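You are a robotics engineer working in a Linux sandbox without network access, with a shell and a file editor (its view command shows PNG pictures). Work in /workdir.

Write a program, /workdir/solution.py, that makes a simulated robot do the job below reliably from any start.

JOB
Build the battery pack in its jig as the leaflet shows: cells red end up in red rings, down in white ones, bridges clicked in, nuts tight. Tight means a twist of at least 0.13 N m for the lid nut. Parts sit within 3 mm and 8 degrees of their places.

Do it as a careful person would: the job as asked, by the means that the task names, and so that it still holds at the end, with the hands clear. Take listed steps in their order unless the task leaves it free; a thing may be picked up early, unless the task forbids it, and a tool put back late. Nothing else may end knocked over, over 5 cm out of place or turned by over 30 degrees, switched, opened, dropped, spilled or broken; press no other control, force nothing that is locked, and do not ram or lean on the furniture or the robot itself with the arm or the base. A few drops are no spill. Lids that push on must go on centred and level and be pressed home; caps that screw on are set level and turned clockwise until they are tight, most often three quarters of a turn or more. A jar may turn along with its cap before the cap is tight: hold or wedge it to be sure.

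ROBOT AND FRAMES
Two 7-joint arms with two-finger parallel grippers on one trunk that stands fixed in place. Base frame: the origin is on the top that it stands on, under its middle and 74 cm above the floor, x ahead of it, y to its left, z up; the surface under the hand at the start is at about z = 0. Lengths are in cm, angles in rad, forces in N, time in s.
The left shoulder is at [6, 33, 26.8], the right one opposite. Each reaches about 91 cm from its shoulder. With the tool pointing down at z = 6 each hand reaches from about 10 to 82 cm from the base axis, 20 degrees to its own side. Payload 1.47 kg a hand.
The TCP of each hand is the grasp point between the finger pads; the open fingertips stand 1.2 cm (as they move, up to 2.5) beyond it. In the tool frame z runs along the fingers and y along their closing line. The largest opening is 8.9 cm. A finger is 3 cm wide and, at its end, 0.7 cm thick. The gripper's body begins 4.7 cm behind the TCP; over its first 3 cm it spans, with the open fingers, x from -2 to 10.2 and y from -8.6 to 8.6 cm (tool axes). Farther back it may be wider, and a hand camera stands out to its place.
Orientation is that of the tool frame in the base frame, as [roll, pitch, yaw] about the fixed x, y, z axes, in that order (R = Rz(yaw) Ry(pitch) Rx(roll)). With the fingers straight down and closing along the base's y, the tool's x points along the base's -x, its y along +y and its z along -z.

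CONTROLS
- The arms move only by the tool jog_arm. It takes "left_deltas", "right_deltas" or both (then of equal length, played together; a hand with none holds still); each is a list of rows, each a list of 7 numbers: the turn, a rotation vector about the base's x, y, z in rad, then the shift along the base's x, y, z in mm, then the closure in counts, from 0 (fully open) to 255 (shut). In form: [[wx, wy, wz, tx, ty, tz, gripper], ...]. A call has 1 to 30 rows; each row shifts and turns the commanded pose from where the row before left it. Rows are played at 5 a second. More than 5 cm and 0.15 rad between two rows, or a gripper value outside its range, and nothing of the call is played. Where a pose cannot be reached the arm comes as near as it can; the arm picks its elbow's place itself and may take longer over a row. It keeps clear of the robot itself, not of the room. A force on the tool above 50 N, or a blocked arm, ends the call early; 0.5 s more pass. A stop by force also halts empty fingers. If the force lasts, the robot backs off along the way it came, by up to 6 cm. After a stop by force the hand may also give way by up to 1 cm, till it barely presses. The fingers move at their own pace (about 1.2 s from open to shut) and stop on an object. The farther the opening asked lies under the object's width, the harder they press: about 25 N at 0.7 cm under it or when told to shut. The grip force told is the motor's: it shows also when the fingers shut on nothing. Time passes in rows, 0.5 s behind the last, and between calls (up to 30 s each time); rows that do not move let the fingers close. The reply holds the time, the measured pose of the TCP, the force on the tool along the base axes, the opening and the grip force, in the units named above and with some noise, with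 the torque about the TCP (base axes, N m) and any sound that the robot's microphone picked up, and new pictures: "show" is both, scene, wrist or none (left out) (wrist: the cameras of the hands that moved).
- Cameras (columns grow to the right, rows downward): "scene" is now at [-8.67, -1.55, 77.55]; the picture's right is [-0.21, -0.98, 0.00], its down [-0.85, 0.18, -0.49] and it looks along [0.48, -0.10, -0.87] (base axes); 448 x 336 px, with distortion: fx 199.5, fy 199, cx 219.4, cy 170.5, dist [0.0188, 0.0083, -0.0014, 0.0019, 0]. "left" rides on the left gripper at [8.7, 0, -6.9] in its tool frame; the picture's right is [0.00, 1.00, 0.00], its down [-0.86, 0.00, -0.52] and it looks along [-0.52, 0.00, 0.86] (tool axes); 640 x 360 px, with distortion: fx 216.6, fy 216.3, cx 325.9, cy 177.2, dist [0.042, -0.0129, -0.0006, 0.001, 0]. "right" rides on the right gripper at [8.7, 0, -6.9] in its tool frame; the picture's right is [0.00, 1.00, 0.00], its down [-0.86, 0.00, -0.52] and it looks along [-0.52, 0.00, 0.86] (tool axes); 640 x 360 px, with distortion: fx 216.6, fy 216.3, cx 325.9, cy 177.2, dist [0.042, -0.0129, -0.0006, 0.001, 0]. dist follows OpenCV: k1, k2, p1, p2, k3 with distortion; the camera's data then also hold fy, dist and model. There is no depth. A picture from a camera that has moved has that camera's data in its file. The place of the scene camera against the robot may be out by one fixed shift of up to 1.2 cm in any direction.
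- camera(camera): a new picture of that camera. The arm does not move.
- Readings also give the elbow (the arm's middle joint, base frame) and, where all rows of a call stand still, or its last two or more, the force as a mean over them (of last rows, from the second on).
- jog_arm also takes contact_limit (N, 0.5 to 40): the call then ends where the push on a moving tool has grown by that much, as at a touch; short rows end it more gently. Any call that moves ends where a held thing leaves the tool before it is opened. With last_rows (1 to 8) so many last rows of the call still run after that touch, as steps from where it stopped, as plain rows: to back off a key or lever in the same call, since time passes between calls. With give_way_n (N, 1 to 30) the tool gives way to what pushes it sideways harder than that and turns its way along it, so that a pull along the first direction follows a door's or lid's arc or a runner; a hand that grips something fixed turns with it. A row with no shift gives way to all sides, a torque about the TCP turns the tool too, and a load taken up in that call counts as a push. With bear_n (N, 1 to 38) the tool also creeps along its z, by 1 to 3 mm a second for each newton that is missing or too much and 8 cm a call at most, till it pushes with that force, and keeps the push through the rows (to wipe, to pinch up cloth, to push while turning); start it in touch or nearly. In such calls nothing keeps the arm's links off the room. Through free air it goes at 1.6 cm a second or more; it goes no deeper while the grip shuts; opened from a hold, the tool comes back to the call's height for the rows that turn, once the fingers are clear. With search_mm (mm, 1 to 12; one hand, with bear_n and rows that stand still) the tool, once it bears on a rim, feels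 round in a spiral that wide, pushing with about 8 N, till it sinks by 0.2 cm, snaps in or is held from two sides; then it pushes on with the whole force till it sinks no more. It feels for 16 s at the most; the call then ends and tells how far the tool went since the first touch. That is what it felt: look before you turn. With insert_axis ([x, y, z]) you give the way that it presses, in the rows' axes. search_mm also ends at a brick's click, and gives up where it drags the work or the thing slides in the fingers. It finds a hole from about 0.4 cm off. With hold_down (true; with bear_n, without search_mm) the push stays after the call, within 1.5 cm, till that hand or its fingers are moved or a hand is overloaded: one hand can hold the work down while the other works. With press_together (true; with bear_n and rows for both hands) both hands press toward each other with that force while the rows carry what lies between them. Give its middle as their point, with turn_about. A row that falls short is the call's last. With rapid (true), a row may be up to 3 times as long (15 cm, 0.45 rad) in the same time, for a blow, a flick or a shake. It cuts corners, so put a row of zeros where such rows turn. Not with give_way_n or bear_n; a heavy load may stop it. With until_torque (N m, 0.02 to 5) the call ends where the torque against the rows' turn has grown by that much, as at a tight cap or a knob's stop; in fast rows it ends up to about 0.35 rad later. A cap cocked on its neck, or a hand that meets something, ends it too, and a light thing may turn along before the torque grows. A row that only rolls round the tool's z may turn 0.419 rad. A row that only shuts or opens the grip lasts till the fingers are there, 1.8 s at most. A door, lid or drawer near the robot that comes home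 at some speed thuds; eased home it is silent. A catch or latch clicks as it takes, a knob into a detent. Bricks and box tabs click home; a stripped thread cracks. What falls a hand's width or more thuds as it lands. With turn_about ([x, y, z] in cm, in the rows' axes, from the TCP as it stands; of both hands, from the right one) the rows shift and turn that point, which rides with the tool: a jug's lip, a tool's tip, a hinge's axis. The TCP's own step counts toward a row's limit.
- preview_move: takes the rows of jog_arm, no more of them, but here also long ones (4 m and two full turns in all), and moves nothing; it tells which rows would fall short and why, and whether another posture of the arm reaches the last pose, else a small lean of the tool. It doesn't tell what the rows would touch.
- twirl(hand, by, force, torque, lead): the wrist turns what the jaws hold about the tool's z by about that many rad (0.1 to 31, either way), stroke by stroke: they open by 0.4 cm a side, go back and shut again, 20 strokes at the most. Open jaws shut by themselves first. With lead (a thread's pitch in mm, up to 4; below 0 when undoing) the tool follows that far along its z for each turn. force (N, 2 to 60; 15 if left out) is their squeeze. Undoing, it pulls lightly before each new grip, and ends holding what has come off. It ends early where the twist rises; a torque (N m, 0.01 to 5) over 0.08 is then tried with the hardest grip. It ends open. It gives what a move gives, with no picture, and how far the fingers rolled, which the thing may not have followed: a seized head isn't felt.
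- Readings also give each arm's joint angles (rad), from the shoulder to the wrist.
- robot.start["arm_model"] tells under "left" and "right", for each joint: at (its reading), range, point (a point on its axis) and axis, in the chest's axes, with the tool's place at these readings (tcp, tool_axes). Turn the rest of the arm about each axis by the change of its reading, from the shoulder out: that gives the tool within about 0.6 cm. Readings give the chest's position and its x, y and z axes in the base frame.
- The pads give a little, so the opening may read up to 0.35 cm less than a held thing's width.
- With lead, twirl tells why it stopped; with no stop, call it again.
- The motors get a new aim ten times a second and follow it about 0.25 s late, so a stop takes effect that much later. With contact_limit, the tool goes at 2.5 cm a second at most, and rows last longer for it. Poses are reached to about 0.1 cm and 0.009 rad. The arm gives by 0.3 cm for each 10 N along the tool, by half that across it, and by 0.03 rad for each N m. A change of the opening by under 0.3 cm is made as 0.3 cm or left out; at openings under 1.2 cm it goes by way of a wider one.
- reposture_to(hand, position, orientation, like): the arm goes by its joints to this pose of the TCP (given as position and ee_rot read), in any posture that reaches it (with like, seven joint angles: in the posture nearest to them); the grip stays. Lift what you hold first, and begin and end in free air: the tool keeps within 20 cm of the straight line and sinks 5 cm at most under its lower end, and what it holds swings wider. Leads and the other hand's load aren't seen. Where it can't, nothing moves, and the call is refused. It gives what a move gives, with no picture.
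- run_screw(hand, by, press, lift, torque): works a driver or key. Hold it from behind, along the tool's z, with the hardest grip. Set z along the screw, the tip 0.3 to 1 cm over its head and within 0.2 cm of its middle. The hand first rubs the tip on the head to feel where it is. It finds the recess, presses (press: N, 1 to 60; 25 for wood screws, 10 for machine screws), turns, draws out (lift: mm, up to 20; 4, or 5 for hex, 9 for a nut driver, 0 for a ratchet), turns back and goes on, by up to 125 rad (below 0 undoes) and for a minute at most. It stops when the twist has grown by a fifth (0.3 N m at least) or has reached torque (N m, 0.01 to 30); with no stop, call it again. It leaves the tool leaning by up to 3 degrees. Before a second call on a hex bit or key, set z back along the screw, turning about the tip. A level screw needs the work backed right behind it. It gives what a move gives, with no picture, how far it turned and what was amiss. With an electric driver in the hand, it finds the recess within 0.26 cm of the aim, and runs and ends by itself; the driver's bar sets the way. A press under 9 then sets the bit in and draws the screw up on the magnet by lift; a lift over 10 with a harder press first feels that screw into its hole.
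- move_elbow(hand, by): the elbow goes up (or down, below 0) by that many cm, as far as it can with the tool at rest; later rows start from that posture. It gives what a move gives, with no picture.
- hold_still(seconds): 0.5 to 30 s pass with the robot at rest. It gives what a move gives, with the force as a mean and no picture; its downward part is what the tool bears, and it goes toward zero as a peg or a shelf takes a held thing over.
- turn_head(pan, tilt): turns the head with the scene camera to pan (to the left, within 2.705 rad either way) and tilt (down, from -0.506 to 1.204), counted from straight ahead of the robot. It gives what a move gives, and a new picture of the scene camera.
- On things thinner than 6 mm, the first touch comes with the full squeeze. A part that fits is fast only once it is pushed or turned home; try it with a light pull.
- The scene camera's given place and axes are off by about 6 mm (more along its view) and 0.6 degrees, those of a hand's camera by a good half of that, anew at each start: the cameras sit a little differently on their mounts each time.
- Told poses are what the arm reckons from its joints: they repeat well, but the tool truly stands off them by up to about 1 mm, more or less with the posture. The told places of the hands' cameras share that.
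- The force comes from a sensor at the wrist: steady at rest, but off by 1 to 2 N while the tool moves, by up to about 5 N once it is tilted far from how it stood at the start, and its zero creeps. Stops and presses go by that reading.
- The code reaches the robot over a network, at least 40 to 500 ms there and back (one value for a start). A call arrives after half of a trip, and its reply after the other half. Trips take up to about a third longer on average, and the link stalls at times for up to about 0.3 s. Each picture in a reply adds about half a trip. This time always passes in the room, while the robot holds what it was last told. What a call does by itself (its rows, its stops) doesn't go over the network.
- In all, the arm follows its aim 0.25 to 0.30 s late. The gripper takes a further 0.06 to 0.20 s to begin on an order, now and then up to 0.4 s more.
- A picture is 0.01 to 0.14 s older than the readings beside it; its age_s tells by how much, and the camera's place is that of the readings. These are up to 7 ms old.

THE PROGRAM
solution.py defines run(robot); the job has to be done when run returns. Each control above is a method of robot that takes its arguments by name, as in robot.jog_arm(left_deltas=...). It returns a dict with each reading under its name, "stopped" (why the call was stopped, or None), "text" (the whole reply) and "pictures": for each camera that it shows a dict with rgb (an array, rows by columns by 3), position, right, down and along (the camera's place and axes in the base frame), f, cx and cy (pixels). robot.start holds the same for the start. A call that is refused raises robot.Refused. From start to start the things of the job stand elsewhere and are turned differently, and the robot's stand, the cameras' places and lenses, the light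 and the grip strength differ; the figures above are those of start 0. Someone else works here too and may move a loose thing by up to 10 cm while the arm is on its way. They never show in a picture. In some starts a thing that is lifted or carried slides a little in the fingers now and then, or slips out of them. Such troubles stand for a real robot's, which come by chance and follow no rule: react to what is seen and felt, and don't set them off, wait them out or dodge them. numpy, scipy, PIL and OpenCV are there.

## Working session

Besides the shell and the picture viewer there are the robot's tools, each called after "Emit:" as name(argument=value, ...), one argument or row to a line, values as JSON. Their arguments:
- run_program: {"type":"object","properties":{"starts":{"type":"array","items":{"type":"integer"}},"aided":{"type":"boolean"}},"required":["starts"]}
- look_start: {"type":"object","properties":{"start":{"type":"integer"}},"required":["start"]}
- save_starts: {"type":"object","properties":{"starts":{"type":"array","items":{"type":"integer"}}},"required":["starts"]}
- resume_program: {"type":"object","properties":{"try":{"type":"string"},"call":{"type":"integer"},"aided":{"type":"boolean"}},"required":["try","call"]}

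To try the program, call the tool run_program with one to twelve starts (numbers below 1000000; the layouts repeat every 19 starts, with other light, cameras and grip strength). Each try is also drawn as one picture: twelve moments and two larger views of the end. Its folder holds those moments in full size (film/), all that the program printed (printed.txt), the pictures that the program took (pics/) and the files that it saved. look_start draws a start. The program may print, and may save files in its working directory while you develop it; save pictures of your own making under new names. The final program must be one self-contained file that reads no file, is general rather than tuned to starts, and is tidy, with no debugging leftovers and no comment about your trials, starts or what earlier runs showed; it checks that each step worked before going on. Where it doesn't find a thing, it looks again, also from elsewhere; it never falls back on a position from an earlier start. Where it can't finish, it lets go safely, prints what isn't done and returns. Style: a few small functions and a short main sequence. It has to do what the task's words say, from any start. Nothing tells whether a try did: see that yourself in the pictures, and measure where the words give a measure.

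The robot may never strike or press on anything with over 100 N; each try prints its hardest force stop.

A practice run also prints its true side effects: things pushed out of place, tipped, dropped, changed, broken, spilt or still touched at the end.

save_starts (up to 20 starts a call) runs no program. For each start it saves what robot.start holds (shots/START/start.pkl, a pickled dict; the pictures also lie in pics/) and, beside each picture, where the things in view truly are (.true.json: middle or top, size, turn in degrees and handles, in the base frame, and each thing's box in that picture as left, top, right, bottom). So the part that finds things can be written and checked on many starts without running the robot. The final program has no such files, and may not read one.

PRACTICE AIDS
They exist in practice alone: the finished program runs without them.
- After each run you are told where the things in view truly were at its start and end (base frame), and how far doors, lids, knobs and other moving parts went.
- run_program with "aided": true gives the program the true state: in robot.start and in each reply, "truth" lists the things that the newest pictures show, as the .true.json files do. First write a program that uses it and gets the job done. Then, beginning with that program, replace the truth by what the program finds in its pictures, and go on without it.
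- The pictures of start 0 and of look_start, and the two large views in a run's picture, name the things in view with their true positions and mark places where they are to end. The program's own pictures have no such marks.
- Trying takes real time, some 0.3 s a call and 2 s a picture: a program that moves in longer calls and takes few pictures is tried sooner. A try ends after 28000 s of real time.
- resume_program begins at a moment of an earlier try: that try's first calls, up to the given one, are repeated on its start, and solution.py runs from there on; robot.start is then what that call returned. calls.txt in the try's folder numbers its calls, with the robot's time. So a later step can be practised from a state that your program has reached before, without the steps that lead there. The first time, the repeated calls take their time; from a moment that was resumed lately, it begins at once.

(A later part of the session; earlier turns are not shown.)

View /workdir/v/a.png

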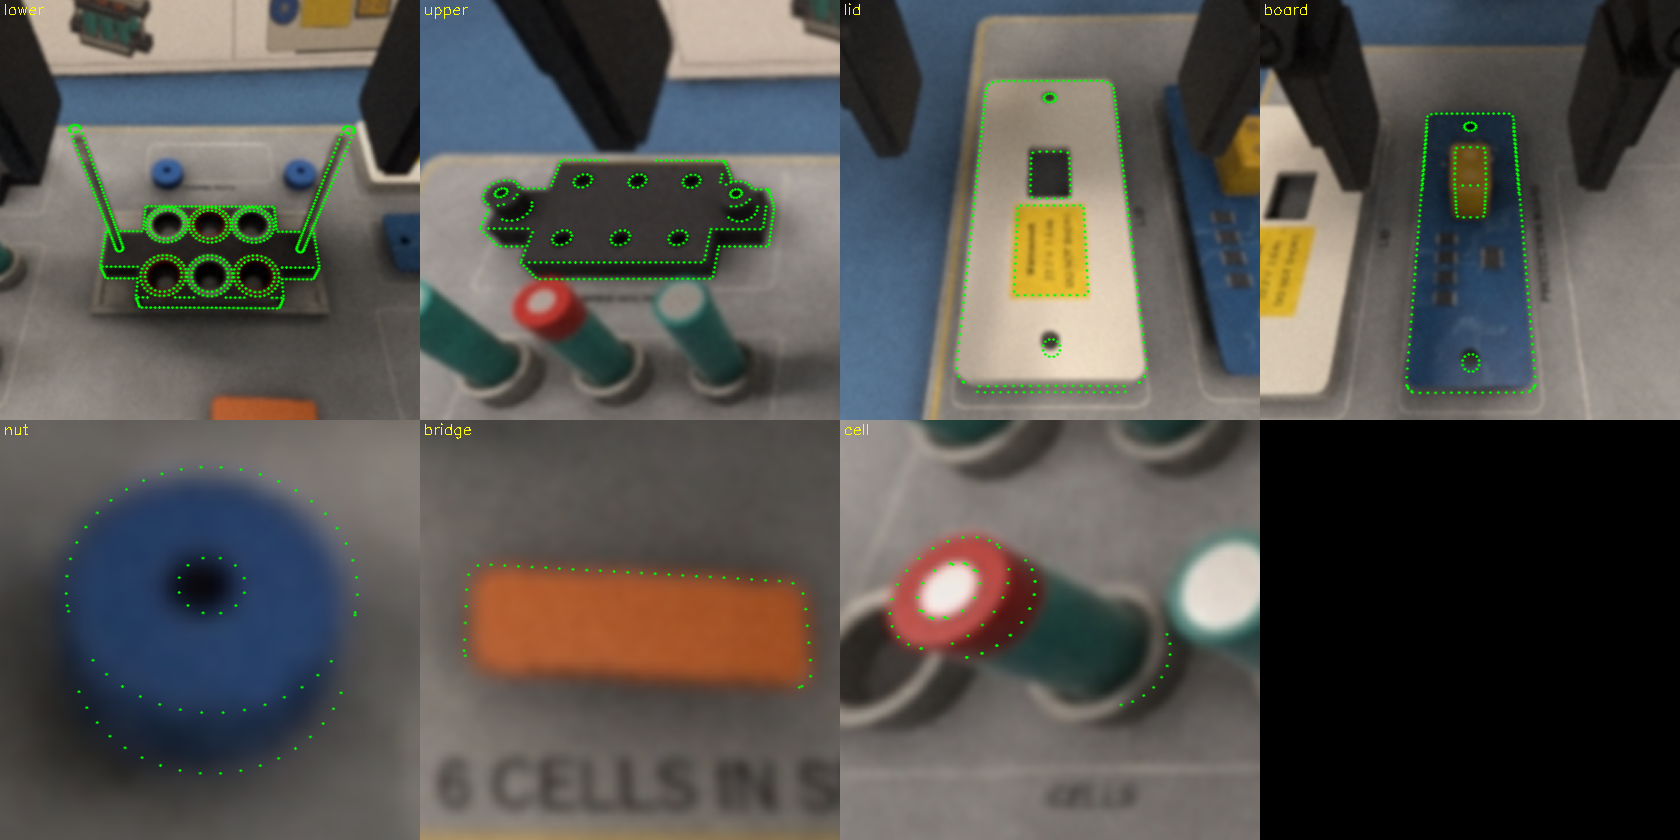

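```bash
cd /workdir && ls -la . src runs && cat build.sh
```

```text
.:
total 136
drwxr-xr-x  9 agent agent  4096 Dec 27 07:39 .
drwxr-xr-x 22 root  root   4096 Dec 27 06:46 ..
drwxr-xr-x  2 agent agent  4096 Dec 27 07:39 __pycache__
-rwxr-xr-x  1 agent agent   195 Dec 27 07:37 build.sh
-rw-r--r--  1 agent agent  2904 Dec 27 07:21 kin.py
-rw-r--r--  1 agent agent 20154 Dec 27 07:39 lib.py
-rw-r--r--  1 agent agent   309 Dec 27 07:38 m4.pkl
-rw-r--r--  1 agent agent   972 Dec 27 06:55 mos.py
-rw-r--r--  1 agent agent  3802 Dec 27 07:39 off.py
drwxr-xr-x  2 agent agent  4096 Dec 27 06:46 pics
drwxr-xr-x  8 agent agent  4096 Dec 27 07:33 runs
drwxr-xr-x 21 agent agent  4096 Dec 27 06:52 shots
-rw-r--r--  1 agent agent  1305 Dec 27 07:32 solution.py
drwxr-xr-x  2 agent agent  4096 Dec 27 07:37 src
drwxr-xr-x  3 agent agent  4096 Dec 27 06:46 start0
-rw-r--r--  1 agent agent   610 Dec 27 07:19 t1.py
-rw-r--r--  1 agent agent  1114 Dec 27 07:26 t2.py
-rw-r--r--  1 agent agent  2203 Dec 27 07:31 t3.py
-rw-r--r--  1 agent agent  2181 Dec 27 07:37 t4.py
-rw-r--r--  1 agent agent  1353 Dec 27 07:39 t5.py
-rw-r--r--  1 agent agent 24445 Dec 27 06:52 truth_all.txt
drwxr-xr-x  2 agent agent  4096 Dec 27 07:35 v
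-rw-r--r--  1 agent agent  2580 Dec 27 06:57 xlib.py

runs:
total 32
drwxr-xr-x 8 agent agent 4096 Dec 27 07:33 .
drwxr-xr-x 9 agent agent 4096 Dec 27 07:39 ..
drwxr-xr-x 4 agent agent 4096 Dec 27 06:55 002_start2
drwxr-xr-x 4 agent agent 4096 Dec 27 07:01 003_start14
drwxr-xr-x 4 agent agent 4096 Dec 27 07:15 004_start4
drwxr-xr-x 4 agent agent 4096 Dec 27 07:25 005_start17
drwxr-xr-x 4 agent agent 4096 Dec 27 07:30 006_start17
drwxr-xr-x 4 agent agent 4096 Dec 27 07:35 007_start18

src:
total 32
drwxr-xr-x 2 agent agent  4096 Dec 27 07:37 .
drwxr-xr-x 9 agent agent  4096 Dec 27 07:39 ..
-rw-r--r-- 1 agent agent  6572 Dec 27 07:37 10_geometry.py
-rw-r--r-- 1 agent agent  3209 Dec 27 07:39 20_things.py
-rw-r--r-- 1 agent agent 10373 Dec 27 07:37 30_vision.py
#!/bin/bash
cd /workdir
cat src/[0-9]*.py > lib.py
if [ "$1" = dev ]; then cat lib.py src/dev.py > solution.py; elif [ "$1" = final ]; then cp lib.py solution.py; fi
python3 -m py_compile lib.py
```

```bash
cd /workdir && cat src/10_geometry.py src/20_things.py src/30_vision.py
```

```text
"""Builds the battery pack: cells, upper holder, bridges, board, lid and nuts.

Lengths are in cm, angles in rad, forces in N. A pose is a 4 x 4 matrix.
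"""
import itertools

import cv2
import numpy as np
from scipy.spatial.transform import Rotation

# ---------------------------------------------------------------- geometry

X, Y, Z = np.eye(3)
DOWN = np.diag([-1.0, 1.0, -1.0])


def rot(vector):
    return cv2.Rodrigues(np.asarray(vector, float))[0]


def rotvec(matrix):
    return Rotation.from_matrix(matrix).as_rotvec()


def pose(turn=np.eye(3), place=(0, 0, 0)):
    result = np.eye(4)
    result[:3, :3], result[:3, 3] = turn, place
    return result


def shift(vector):
    return pose(place=vector)


def inv(frame):
    return pose(frame[:3, :3].T, -frame[:3, :3].T @ frame[:3, 3])


def apply(frame, points):
    return np.asarray(points, float) @ frame[:3, :3].T + frame[:3, 3]


def nudged(frame, step, pivot):
    """The frame turned by step[3:] about the pivot and shifted by step[:3]."""
    turn = rot(step[3:])
    return pose(turn, pivot - turn @ pivot + step[:3]) @ frame


def norm(vectors):
    return np.linalg.norm(vectors, axis=-1)


def unit(vectors):
    return vectors / np.maximum(norm(vectors), 1e-9)[..., None]


def angle(a, b):
    return float(np.arccos(np.clip(unit(a) @ unit(b), -1, 1)))


def heading(vector):
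    return float(np.arctan2(vector[1], vector[0]))


def circle(count):
    angles = np.arange(count) * 2 * np.pi / count
    return np.c_[np.cos(angles), np.sin(angles), np.zeros(count)]


def block(colour, half_x, half_y, low, high, x=0.0, y=0.0, corner=0.0):
    return colour, x, y, half_x, half_y, corner, low, high


def disc(colour, radius, low, high, x=0.0, y=0.0):
    return block(colour, radius, radius, low, high, x, y, radius)


def outline(x, y, half_x, half_y, corner, spacing):
    """Points round a rounded rectangle, and the tangents there."""
    inner = np.array([half_x - corner, half_y - corner, 0])
    count = 4 * max(3 if corner == half_x else 1, round(corner * np.pi / 2 / spacing))
    normals = circle(count) @ rot(Z * np.pi / count).T
    points = [np.sign(normals) * inner + corner * normals] if corner else []
    tangents = [np.cross(Z, normals)] if corner else []
    for normal in np.round(circle(4)):
        along = np.cross(Z, normal)
        half = abs(along @ inner)
        steps = round(2 * half / spacing)
        stops = ((np.arange(steps) + 0.5) / max(steps, 1) * 2 - 1) * half
        points.append(normal * (abs(normal @ inner) + corner) + np.outer(stops, along))
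        tangents.append(np.tile(along, (steps, 1)))
    return np.vstack(points) + [x, y, 0], np.vstack(tangents)


class Shape:
    """A body made of upright prisms, each of one colour."""

    FACES = np.vstack([circle(16), Z, -Z])

    def __init__(self, *solids, spacing=0.25):
        self.solids, self.spacing = solids, spacing
        self.colours = np.array([solid[0] for solid in solids] + ["unknown"])
        self.dims = np.array([solid[1:] for solid in solids], float)
        x, y, half_x, half_y, corner, low, high = self.dims.T
        self.middles = np.c_[x, y, (low + high) / 2]
        self.halves = np.c_[half_x, half_y, (high - low) / 2]
        self.offsets = self.middles @ self.FACES.T + self.halves @ abs(self.FACES).T
        self.offsets -= np.outer(corner, abs(self.FACES).sum(1) - 1)
        self.low = (self.middles - self.halves).min(0)
        self.high = (self.middles + self.halves).max(0)
        self.middle = (self.low + self.high) / 2
        self.radius = norm(self.high - self.middle)
        self.outlines = [outline(*dims[:5], spacing) for dims in self.dims]

    def cast(self, eye, rays):
        """Distance, solid and face where each ray first meets the body (inf, -1 for a miss)."""
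        slope = (rays @ self.FACES.T + 1e-9).astype("f4")[:, None]
        reach = (self.offsets - self.FACES @ eye).astype("f4") / slope
        entries = np.where(slope < 0, reach, -np.inf)
        entry = entries.max(2)
        entry[(entry > np.where(slope > 0, reach, np.inf).min(2)) | (entry < 0)] = np.inf
        rows, solid = np.arange(len(rays)), entry.argmin(1)
        distance = entry[rows, solid]
        return distance, np.where(np.isfinite(distance), solid, -1), entries[rows, solid].argmax(1)

    def rims(self, eye):
        """Points, tangents and solids of all lines that may show as edges from the eye."""
        found = []
        for index, (dims, (points, tangents)) in enumerate(zip(self.dims, self.outlines)):
            low, high = dims[5:]
            levels = (low, high) if high - low > 0.03 else (high,)
            lines = [(points + Z * level, tangents) for level in levels]
            heights = np.arange(low + self.spacing / 2, high, self.spacing)
            if len(heights):
                around = np.sign(RIM) * (self.halves[index] - dims[4]) + dims[4] * RIM + [*dims[:2], 0]
                sight = (around[:, 0] - eye[0] + 1j * (around[:, 1] - eye[1]))
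                bearing = np.angle(sight * np.conj(sight.mean()))
                for point in around[[bearing.argmin(), bearing.argmax()]]:
                    lines.append((point + np.outer(heights, Z), np.tile(Z, (len(heights), 1))))
            found += [(points, tangents, np.full(len(points), index)) for points, tangents in lines]
        return [np.concatenate(column) for column in zip(*found)]

    def distance(self, points):
        """Distance of each point from the body, below 0 inside."""
        beyond = abs(points[:, None] - self.middles) - self.halves
        corner = self.dims[:, 4]
        flat = beyond[..., :2] + corner[:, None]
        side = norm(np.maximum(flat, 0)) + np.minimum(flat.max(2), 0) - corner
        both = np.stack([side, beyond[..., 2]], -1)
        return (norm(np.maximum(both, 0)) + np.minimum(both.max(2), 0)).min(1)

    def skin(self, spacing):
        """Points spread over the body's surface."""
        found = []
        for x, y, half_x, half_y, corner, low, high in self.dims[self.halves[:, 2] > 0.015]:
            ring = outline(x, y, half_x, half_y, corner, spacing)[0]
            found += [ring + Z * level for level in np.linspace(low, high, int((high - low) / spacing) + 2)]
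            for scale in np.arange(0, 1, spacing / min(half_x, half_y)):
                found += [(ring - [x, y, 0]) * scale + [x, y, level] for level in (low, high)]
        points = np.vstack(found)
        return points[np.unique(np.round(points / spacing * 1.5), axis=0, return_index=True)[1]]


RIM = circle(96) @ rot(Z * np.pi / 96).T


# ---------------------------------------------------------------- the things of the job

COLOURS = dict(
    orange=(1.5, 0.75, 0.3), blue=(0.33, 0.6, 1.1), brass=(0.9, 0.7, 0.35), teal=(0.25, 0.72, 0.66),
    red=(1.35, 0.4, 0.36), dark=(0.42, 0.42, 0.44), white=(1.34, 1.3, 1.22), yellow=(1.25, 1.0, 0.25),
    board=(0.25, 0.5, 0.8), steel=(1.0, 1.0, 0.98), black=(0.22, 0.22, 0.22))

PLATE = 0.8                      # top of the jig's plate
ROD_X, ROD_TOP = 5.25, 10.7      # in the pack's frame: x along it, z up from the plate
RING_TOP = 1.5
ENDS = (-ROD_X, ROD_X)
POCKETS = [(x, y) for y in (-1.7, 1.7) for x in (-2.6, 0.0, 2.6)]


def lower_holder(reds):
    rings = [(disc("red" if red else "white", 1.27, RING_TOP - 0.002, RING_TOP + 0.002, *pocket),
              disc("dark", 1.02, RING_TOP, RING_TOP + 0.004, *pocket)) for pocket, red in zip(POCKETS, reds)]
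    return Shape(block("dark", 4.0, 3.05, 0, RING_TOP), block("dark", 6.2, 1.2, 0, RING_TOP),
                 *(disc("steel", 0.2, RING_TOP, ROD_TOP, x) for x in ENDS), *itertools.chain(*rings))


CELL = Shape(disc("teal", 0.9, 0, 5.6), disc("red", 0.9, 5.6, 6.42), disc("steel", 0.45, 6.42, 6.5),
             disc("steel", 0.7, -0.002, 0))
UPPER = Shape(block("dark", 4.0, 3.05, 0, 1.4), block("dark", 6.4, 1.2, 0, 1.4),
              *(disc("dark", 0.75, 1.4, 2.5, x) for x in ENDS),
              *(disc("unknown", 0.26, 2.5, 2.502, x) for x in ENDS),
              *(disc("unknown", 0.42, 1.4, 1.402, *pocket) for pocket in POCKETS),
              *(disc("unknown", 1.0, -0.002, 0, *pocket) for pocket in POCKETS))
BRIDGE = Shape(block("orange", 2.5, 0.7, 0.5, 1.4, corner=0.25),
               *(disc("steel", 0.38, 0, 0.5, x) for x in (-1.7, 1.7)), spacing=0.2)
BOARD = Shape(block("board", 6.1, 2.0, 0, 0.2, corner=0.3), block("yellow", 0.9, 0.55, 0.2, 2.2, x=1.2, corner=0.15),
              *(disc("unknown", 0.27, z, z + 0.002, x) for x in ENDS for z in (-0.002, 0.2)))
LID = Shape(block("white", 6.3, 2.8, 0.15, 1.4, corner=0.6),
            block("yellow", 1.7, 1.2, 1.4, 1.402, x=-1.9), block("unknown", 1.1, 0.75, 1.4, 1.402, x=1.2, corner=0.2),
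            *(disc("unknown", 0.26, 1.4, 1.402, x) for x in ENDS), *(disc("white", 0.6, 0, 0.15, x) for x in ENDS))
NUT = Shape(disc("blue", 1.08, 0.35, 1.3), disc("brass", 0.7, 0, 0.35), disc("unknown", 0.25, 1.3, 1.302),
            spacing=0.15)


def tip_reach(width):
    """How far the fingertips stand beyond the TCP at an opening."""
    return np.sqrt(5.5 ** 2 - (width / 2 - 0.85) ** 2) - 2.96


def gripper(width):
    """The hand at an opening, in the tool frame."""
    tip, gap = tip_reach(width), width / 2
    fingers = [part for side in (-1, 1) for part in (
        block("black", 1.5, 0.35, tip - 4.2, tip, y=side * (gap + 0.35)),
        block("black", 0.95, 0.65, tip - 4.6, tip - 1.0, y=side * (gap + 0.65)),
        block("black", 1.4, 1.0, tip - 6.0, tip - 4.0, y=side * (gap + 1.1)),
        block("black", 1.2, 2.2, -8.5, tip - 5.6, y=side * (gap * 0.7 + 3.6)))]
    return Shape(*fingers, block("white", 3.0, 5.5, -10, -4.7, corner=1), block("white", 4.2, 5.5, -28, -9, corner=3),
                 block("black", 1.5, 2.0, -13.2, -8.3, x=-4.6))


# ---------------------------------------------------------------- seeing

def tone(rgb):
    """Two hue figures and the brightness of colours that are told relative to the jig's grey."""
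    logs = np.log(np.asarray(rgb, "f4") + 0.06)
    return np.stack([logs[..., 0] - logs[..., 1], logs[..., 2] - logs[..., 1], logs.mean(-1)], -1)


TONES = {name: tone(rgb) for name, rgb in COLOURS.items()}


def likeness(tones, colour):
    """How well tones match a colour, from 0 to 1, allowing for shade and for paler or deeper hues."""
    ideal = TONES[colour]
    depth = norm(ideal[:2])
    axis = ideal[:2] / depth if depth > 0.15 else np.zeros(2)
    off = tones[..., :2] - ideal[:2]
    along = off @ axis
    across = norm(off - along[..., None] * axis)
    shade = tones[..., 2] - ideal[2]
    misfit = (along / (0.05 + 0.28 * depth)) ** 2 + (across / (0.12 + 0.08 * depth)) ** 2
    return np.exp(-0.5 * (misfit + (shade / np.where(shade < 0, 0.55, 0.4)) ** 2))


class View:
    """A picture with its camera's pose and the bodies that may hide things in it."""

    def __init__(self, picture, mount=np.eye(4), grey=None):
        axes = np.column_stack([picture[name] for name in ("right", "down", "along")])
        self.told = pose(rot(rotvec(axes)), picture["position"])
        self.camera = self.told @ mount
        self.focal = np.array([picture["f"], picture.get("fy", picture["f"])])
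        self.centre = np.array([picture["cx"], picture["cy"]])
        self.lens = np.array(picture.get("dist", np.zeros(5)), float)
        self.rgb = cv2.GaussianBlur(np.asarray(picture["rgb"], "f4"), (0, 0), 0.6)
        self.size = np.array(self.rgb.shape[1::-1])
        self.grey = np.full(3, 138.0) if grey is None else grey
        self.hand = []
        self.scene = []

    def pixels(self, points):
        """Pixels of points that are given in the camera's frame."""
        flat = np.clip(points[..., :2] / np.maximum(points[..., 2:], 1e-3), -2, 2)
        k1, k2, p1, p2, k3 = self.lens
        square = np.minimum((flat ** 2).sum(-1, keepdims=True), 3.5)
        skew = np.array([p2, p1])
        bent = flat * (1 + square * (k1 + square * (k2 + square * k3)) + 2 * flat @ skew[:, None])
        return (bent + square * skew) * self.focal + self.centre

    def project(self, points):
        return self.pixels(apply(inv(self.camera), points))

    def rays(self, pixels):
        """Directions in the base frame in which pixels look."""
        points = np.c_[(pixels - self.centre) / self.focal, np.ones(len(pixels))]
        for _ in range(5):
            points[:, :2] += (pixels - self.pixels(points)) / self.focal
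        return unit(points) @ self.camera[:3, :3].T

    def shows(self, pixels, margin=3):
        return ((pixels > margin) & (pixels < self.size - 1 - margin)).all(-1)

    def colour_at(self, pixels):
        grid = np.asarray(pixels, "f4").reshape(-1, pixels.shape[-2], 2)
        found = cv2.remap(self.rgb, grid, None, cv2.INTER_LINEAR, borderMode=cv2.BORDER_REPLICATE)
        return found.reshape(*pixels.shape[:-1], 3) / self.grey

    def depth(self, rays, bodies):
        """How far each ray runs before it meets one of the bodies."""
        nearest = np.full(len(rays), np.inf)
        for shape, frame in bodies:
            eye, local = apply(inv(frame), self.camera[:3, 3]), rays @ frame[:3, :3]
            near = norm(np.cross(shape.middle - eye, local)) < shape.radius
            if near.any():
                nearest[near] = np.minimum(nearest[near], shape.cast(eye, local[near])[0])
        return nearest

    def sees(self, points, slack=0.25):
        """Which points lie in the picture with nothing known in front of them."""
        sight = points - self.camera[:3, 3]
        free = self.depth(unit(sight), self.hand + self.scene) > norm(sight) - slack
        return free & self.shows(self.project(points))


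def visible_edges(shape, view, frame):
    """Edge points of a posed shape that show in a view, their normals there and the colours to each side."""
    eye = apply(inv(frame), view.camera[:3, 3])
    points, tangents, owner = shape.rims(eye)
    sight, distance = unit(points - eye), norm(points - eye)
    across = unit(np.cross(sight, tangents)) / view.focal[0]
    hits = [shape.cast(eye, sight + across * step) for step in (-2.2, -0.4, 0.4, 2.2)]
    colour = [shape.colours[solid] for _, solid, _ in hits]
    capped = [face >= 16 for _, _, face in hits]
    crease = (capped[1] != capped[2]) & (capped[0] == capped[1]) & (capped[2] == capped[3])
    crease &= (colour[0] == colour[1]) & (colour[2] == colour[3]) & (colour[1] != "unknown")
    keep = ((colour[1] != colour[2]) | crease) & ((hits[1][1] == owner) | (hits[2][1] == owner))
    keep &= np.minimum(hits[1][0], hits[2][0]) > distance - 0.3
    points, tangents, across = points[keep], tangents[keep], across[keep] * distance[keep, None]
    pixels = view.project(apply(frame, points))
    along = unit(view.project(apply(frame, points + 0.01 * tangents)) - pixels)
    normals = along[:, ::-1] * [1, -1]
    normals *= np.sign(((view.project(apply(frame, points + across)) - pixels) * normals).sum(1))[:, None]
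    free = view.sees(apply(frame, points - 2 * across)) & view.sees(apply(frame, points + 2 * across))
    return points[free], pixels[free], normals[free], colour[1][keep][free], colour[2][keep][free]


def match_edges(shape, view, frame, reach):
    """Finds each visible edge point's edge in the picture, within reach pixels along its normal."""
    points, pixels, normals, before, after = visible_edges(shape, view, frame)
    if not len(points):
        return points, pixels, normals, np.zeros(0)
    steps = np.arange(-2 * reach - 4, 2 * reach + 5) / 2
    line, along = pixels[:, None] + steps[:, None] * normals[:, None], normals[:, None, ::-1] * [1, -1]
    profile = sum(view.colour_at(line + side * along) for side in (-1, 0, 1)) / 3
    tones, roots = tone(profile), np.sqrt(profile)
    slope = norm(roots[:, 5:-3] - roots[:, 3:-5])
    fitting = np.ones_like(slope)
    for colours, own, other in ((before, tones[:, :-8], tones[:, 8:]), (after, tones[:, 8:], tones[:, :-8])):
        for colour in set(colours) - {"unknown"}:
            rows = colours == colour
            here, there = likeness(own[rows], colour), likeness(other[rows], colour)
            contrast = np.where((before == after)[rows, None], 1, np.clip(1 + 2 * (here - there), 0.1, 1))
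            fitting[rows] *= (0.1 + 0.9 * np.sqrt(here)) * contrast
    peak = np.pad((slope[:, 1:-1] >= slope[:, :-2]) & (slope[:, 1:-1] > slope[:, 2:]), ((0, 0), (1, 1)))
    merit = peak * fitting * slope / (slope + 0.08)
    best = np.clip((merit * np.exp(-0.5 * (steps[4:-4] / reach) ** 2)).argmax(1), 1, slope.shape[1] - 2)
    rows = np.arange(len(points))
    sharp = norm(profile[:, 5:-3] - profile[:, 3:-5])
    left, middle, right = (sharp[rows, best + step] for step in (-1, 0, 1))
    fine = np.clip(0.5 * (left - right) / np.minimum(left - 2 * middle + right, -1e-6), -1, 1)
    return points, pixels + (steps[best + 4] + fine / 2)[:, None] * normals, normals, merit[rows, best]


def adjust(shape, views, place, spread, reaches):
    """Fits numbers to the pictures. place(numbers) gives the shape's pose and each view's camera."""
    def misses(numbers):
        frame, cameras = place(numbers)
        return np.concatenate([((view.pixels(apply(inv(camera) @ frame, points)) - found) * normals).sum(1)
                               for view, camera, (points, found, normals, _) in zip(views, cameras, matches)])

    numbers, spread = np.zeros(len(spread)), np.asarray(spread, float)
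    free = np.flatnonzero(spread)
    for reach in reaches:
        frame, cameras = place(numbers)
        for view, camera in zip(views, cameras):
            view.camera = camera
        matches = [match_edges(shape, view, frame, reach) for view in views]
        merit = np.concatenate([match[3] for match in matches])
        if len(merit) < 8:
            return numbers, 0.0
        miss = misses(numbers)
        slopes = np.array([misses(numbers + 1e-3 * step) - miss for step in np.eye(len(spread))[free]]).T / 1e-3
        change = np.zeros(len(free))
        for scale in np.linspace(reach / 2, max(0.4, reach / 6), 5):
            weight = merit / (1 + ((miss + slopes @ change) / scale) ** 2) ** 2
            change = -np.linalg.solve(slopes.T @ (weight[:, None] * slopes) + np.diag(spread[free] ** -2),
                                      slopes.T @ (weight * miss) + numbers[free] / spread[free] ** 2)
        numbers[free] += change
    return numbers, float(np.mean(np.minimum(merit / 0.3, 1) * np.exp(-(miss + slopes @ change) ** 2)))


def fit(shape, views, frame, spread, reaches=(6, 3, 2), axes=np.eye(3)):
    """The pose near frame that the pictures show, and the share of its edges that they bear out.

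    The spread tells how freely it may shift along and turn about each of the axes.
    """
    def place(numbers):
        step = np.r_[axes @ numbers[:3], axes @ numbers[3:]]
        return nudged(frame, step, apply(frame, shape.middle)), [view.camera for view in views]

    numbers, support = adjust(shape, views, place, spread, reaches)
    return place(numbers)[0], support


def colouring(shape, views, frame):
    """How well the pictures show the shape's colours at a pose (0 to 1), and over how many pixels."""
    total = count = 0.0
    for view in views:
        corners = view.project(apply(frame, list(itertools.product(*zip(shape.low, shape.high)))))
        low, high = np.maximum(corners.min(0), 2), np.minimum(corners.max(0), view.size - 3)
        if (high - low).min() < 2:
            continue
        step = max(1.0, np.sqrt(np.prod(high - low) / 1500))
        pixels = np.mgrid[low[0]:high[0]:step, low[1]:high[1]:step].reshape(2, -1).T
        rays = view.rays(pixels)
        distance, solid, _ = shape.cast(apply(inv(frame), view.camera[:3, 3]), rays @ frame[:3, :3])
        colours = np.where(view.depth(rays, view.hand + view.scene) > distance - 0.25, shape.colours[solid], "unknown")
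        tones = tone(view.colour_at(pixels))
        for colour in set(colours) - {"unknown"}:
            total += np.minimum(likeness(tones[colours == colour], colour) / 0.4, 1).sum() * step ** 2
            count += (colours == colour).sum() * step ** 2
    return total / max(count, 1), count
```

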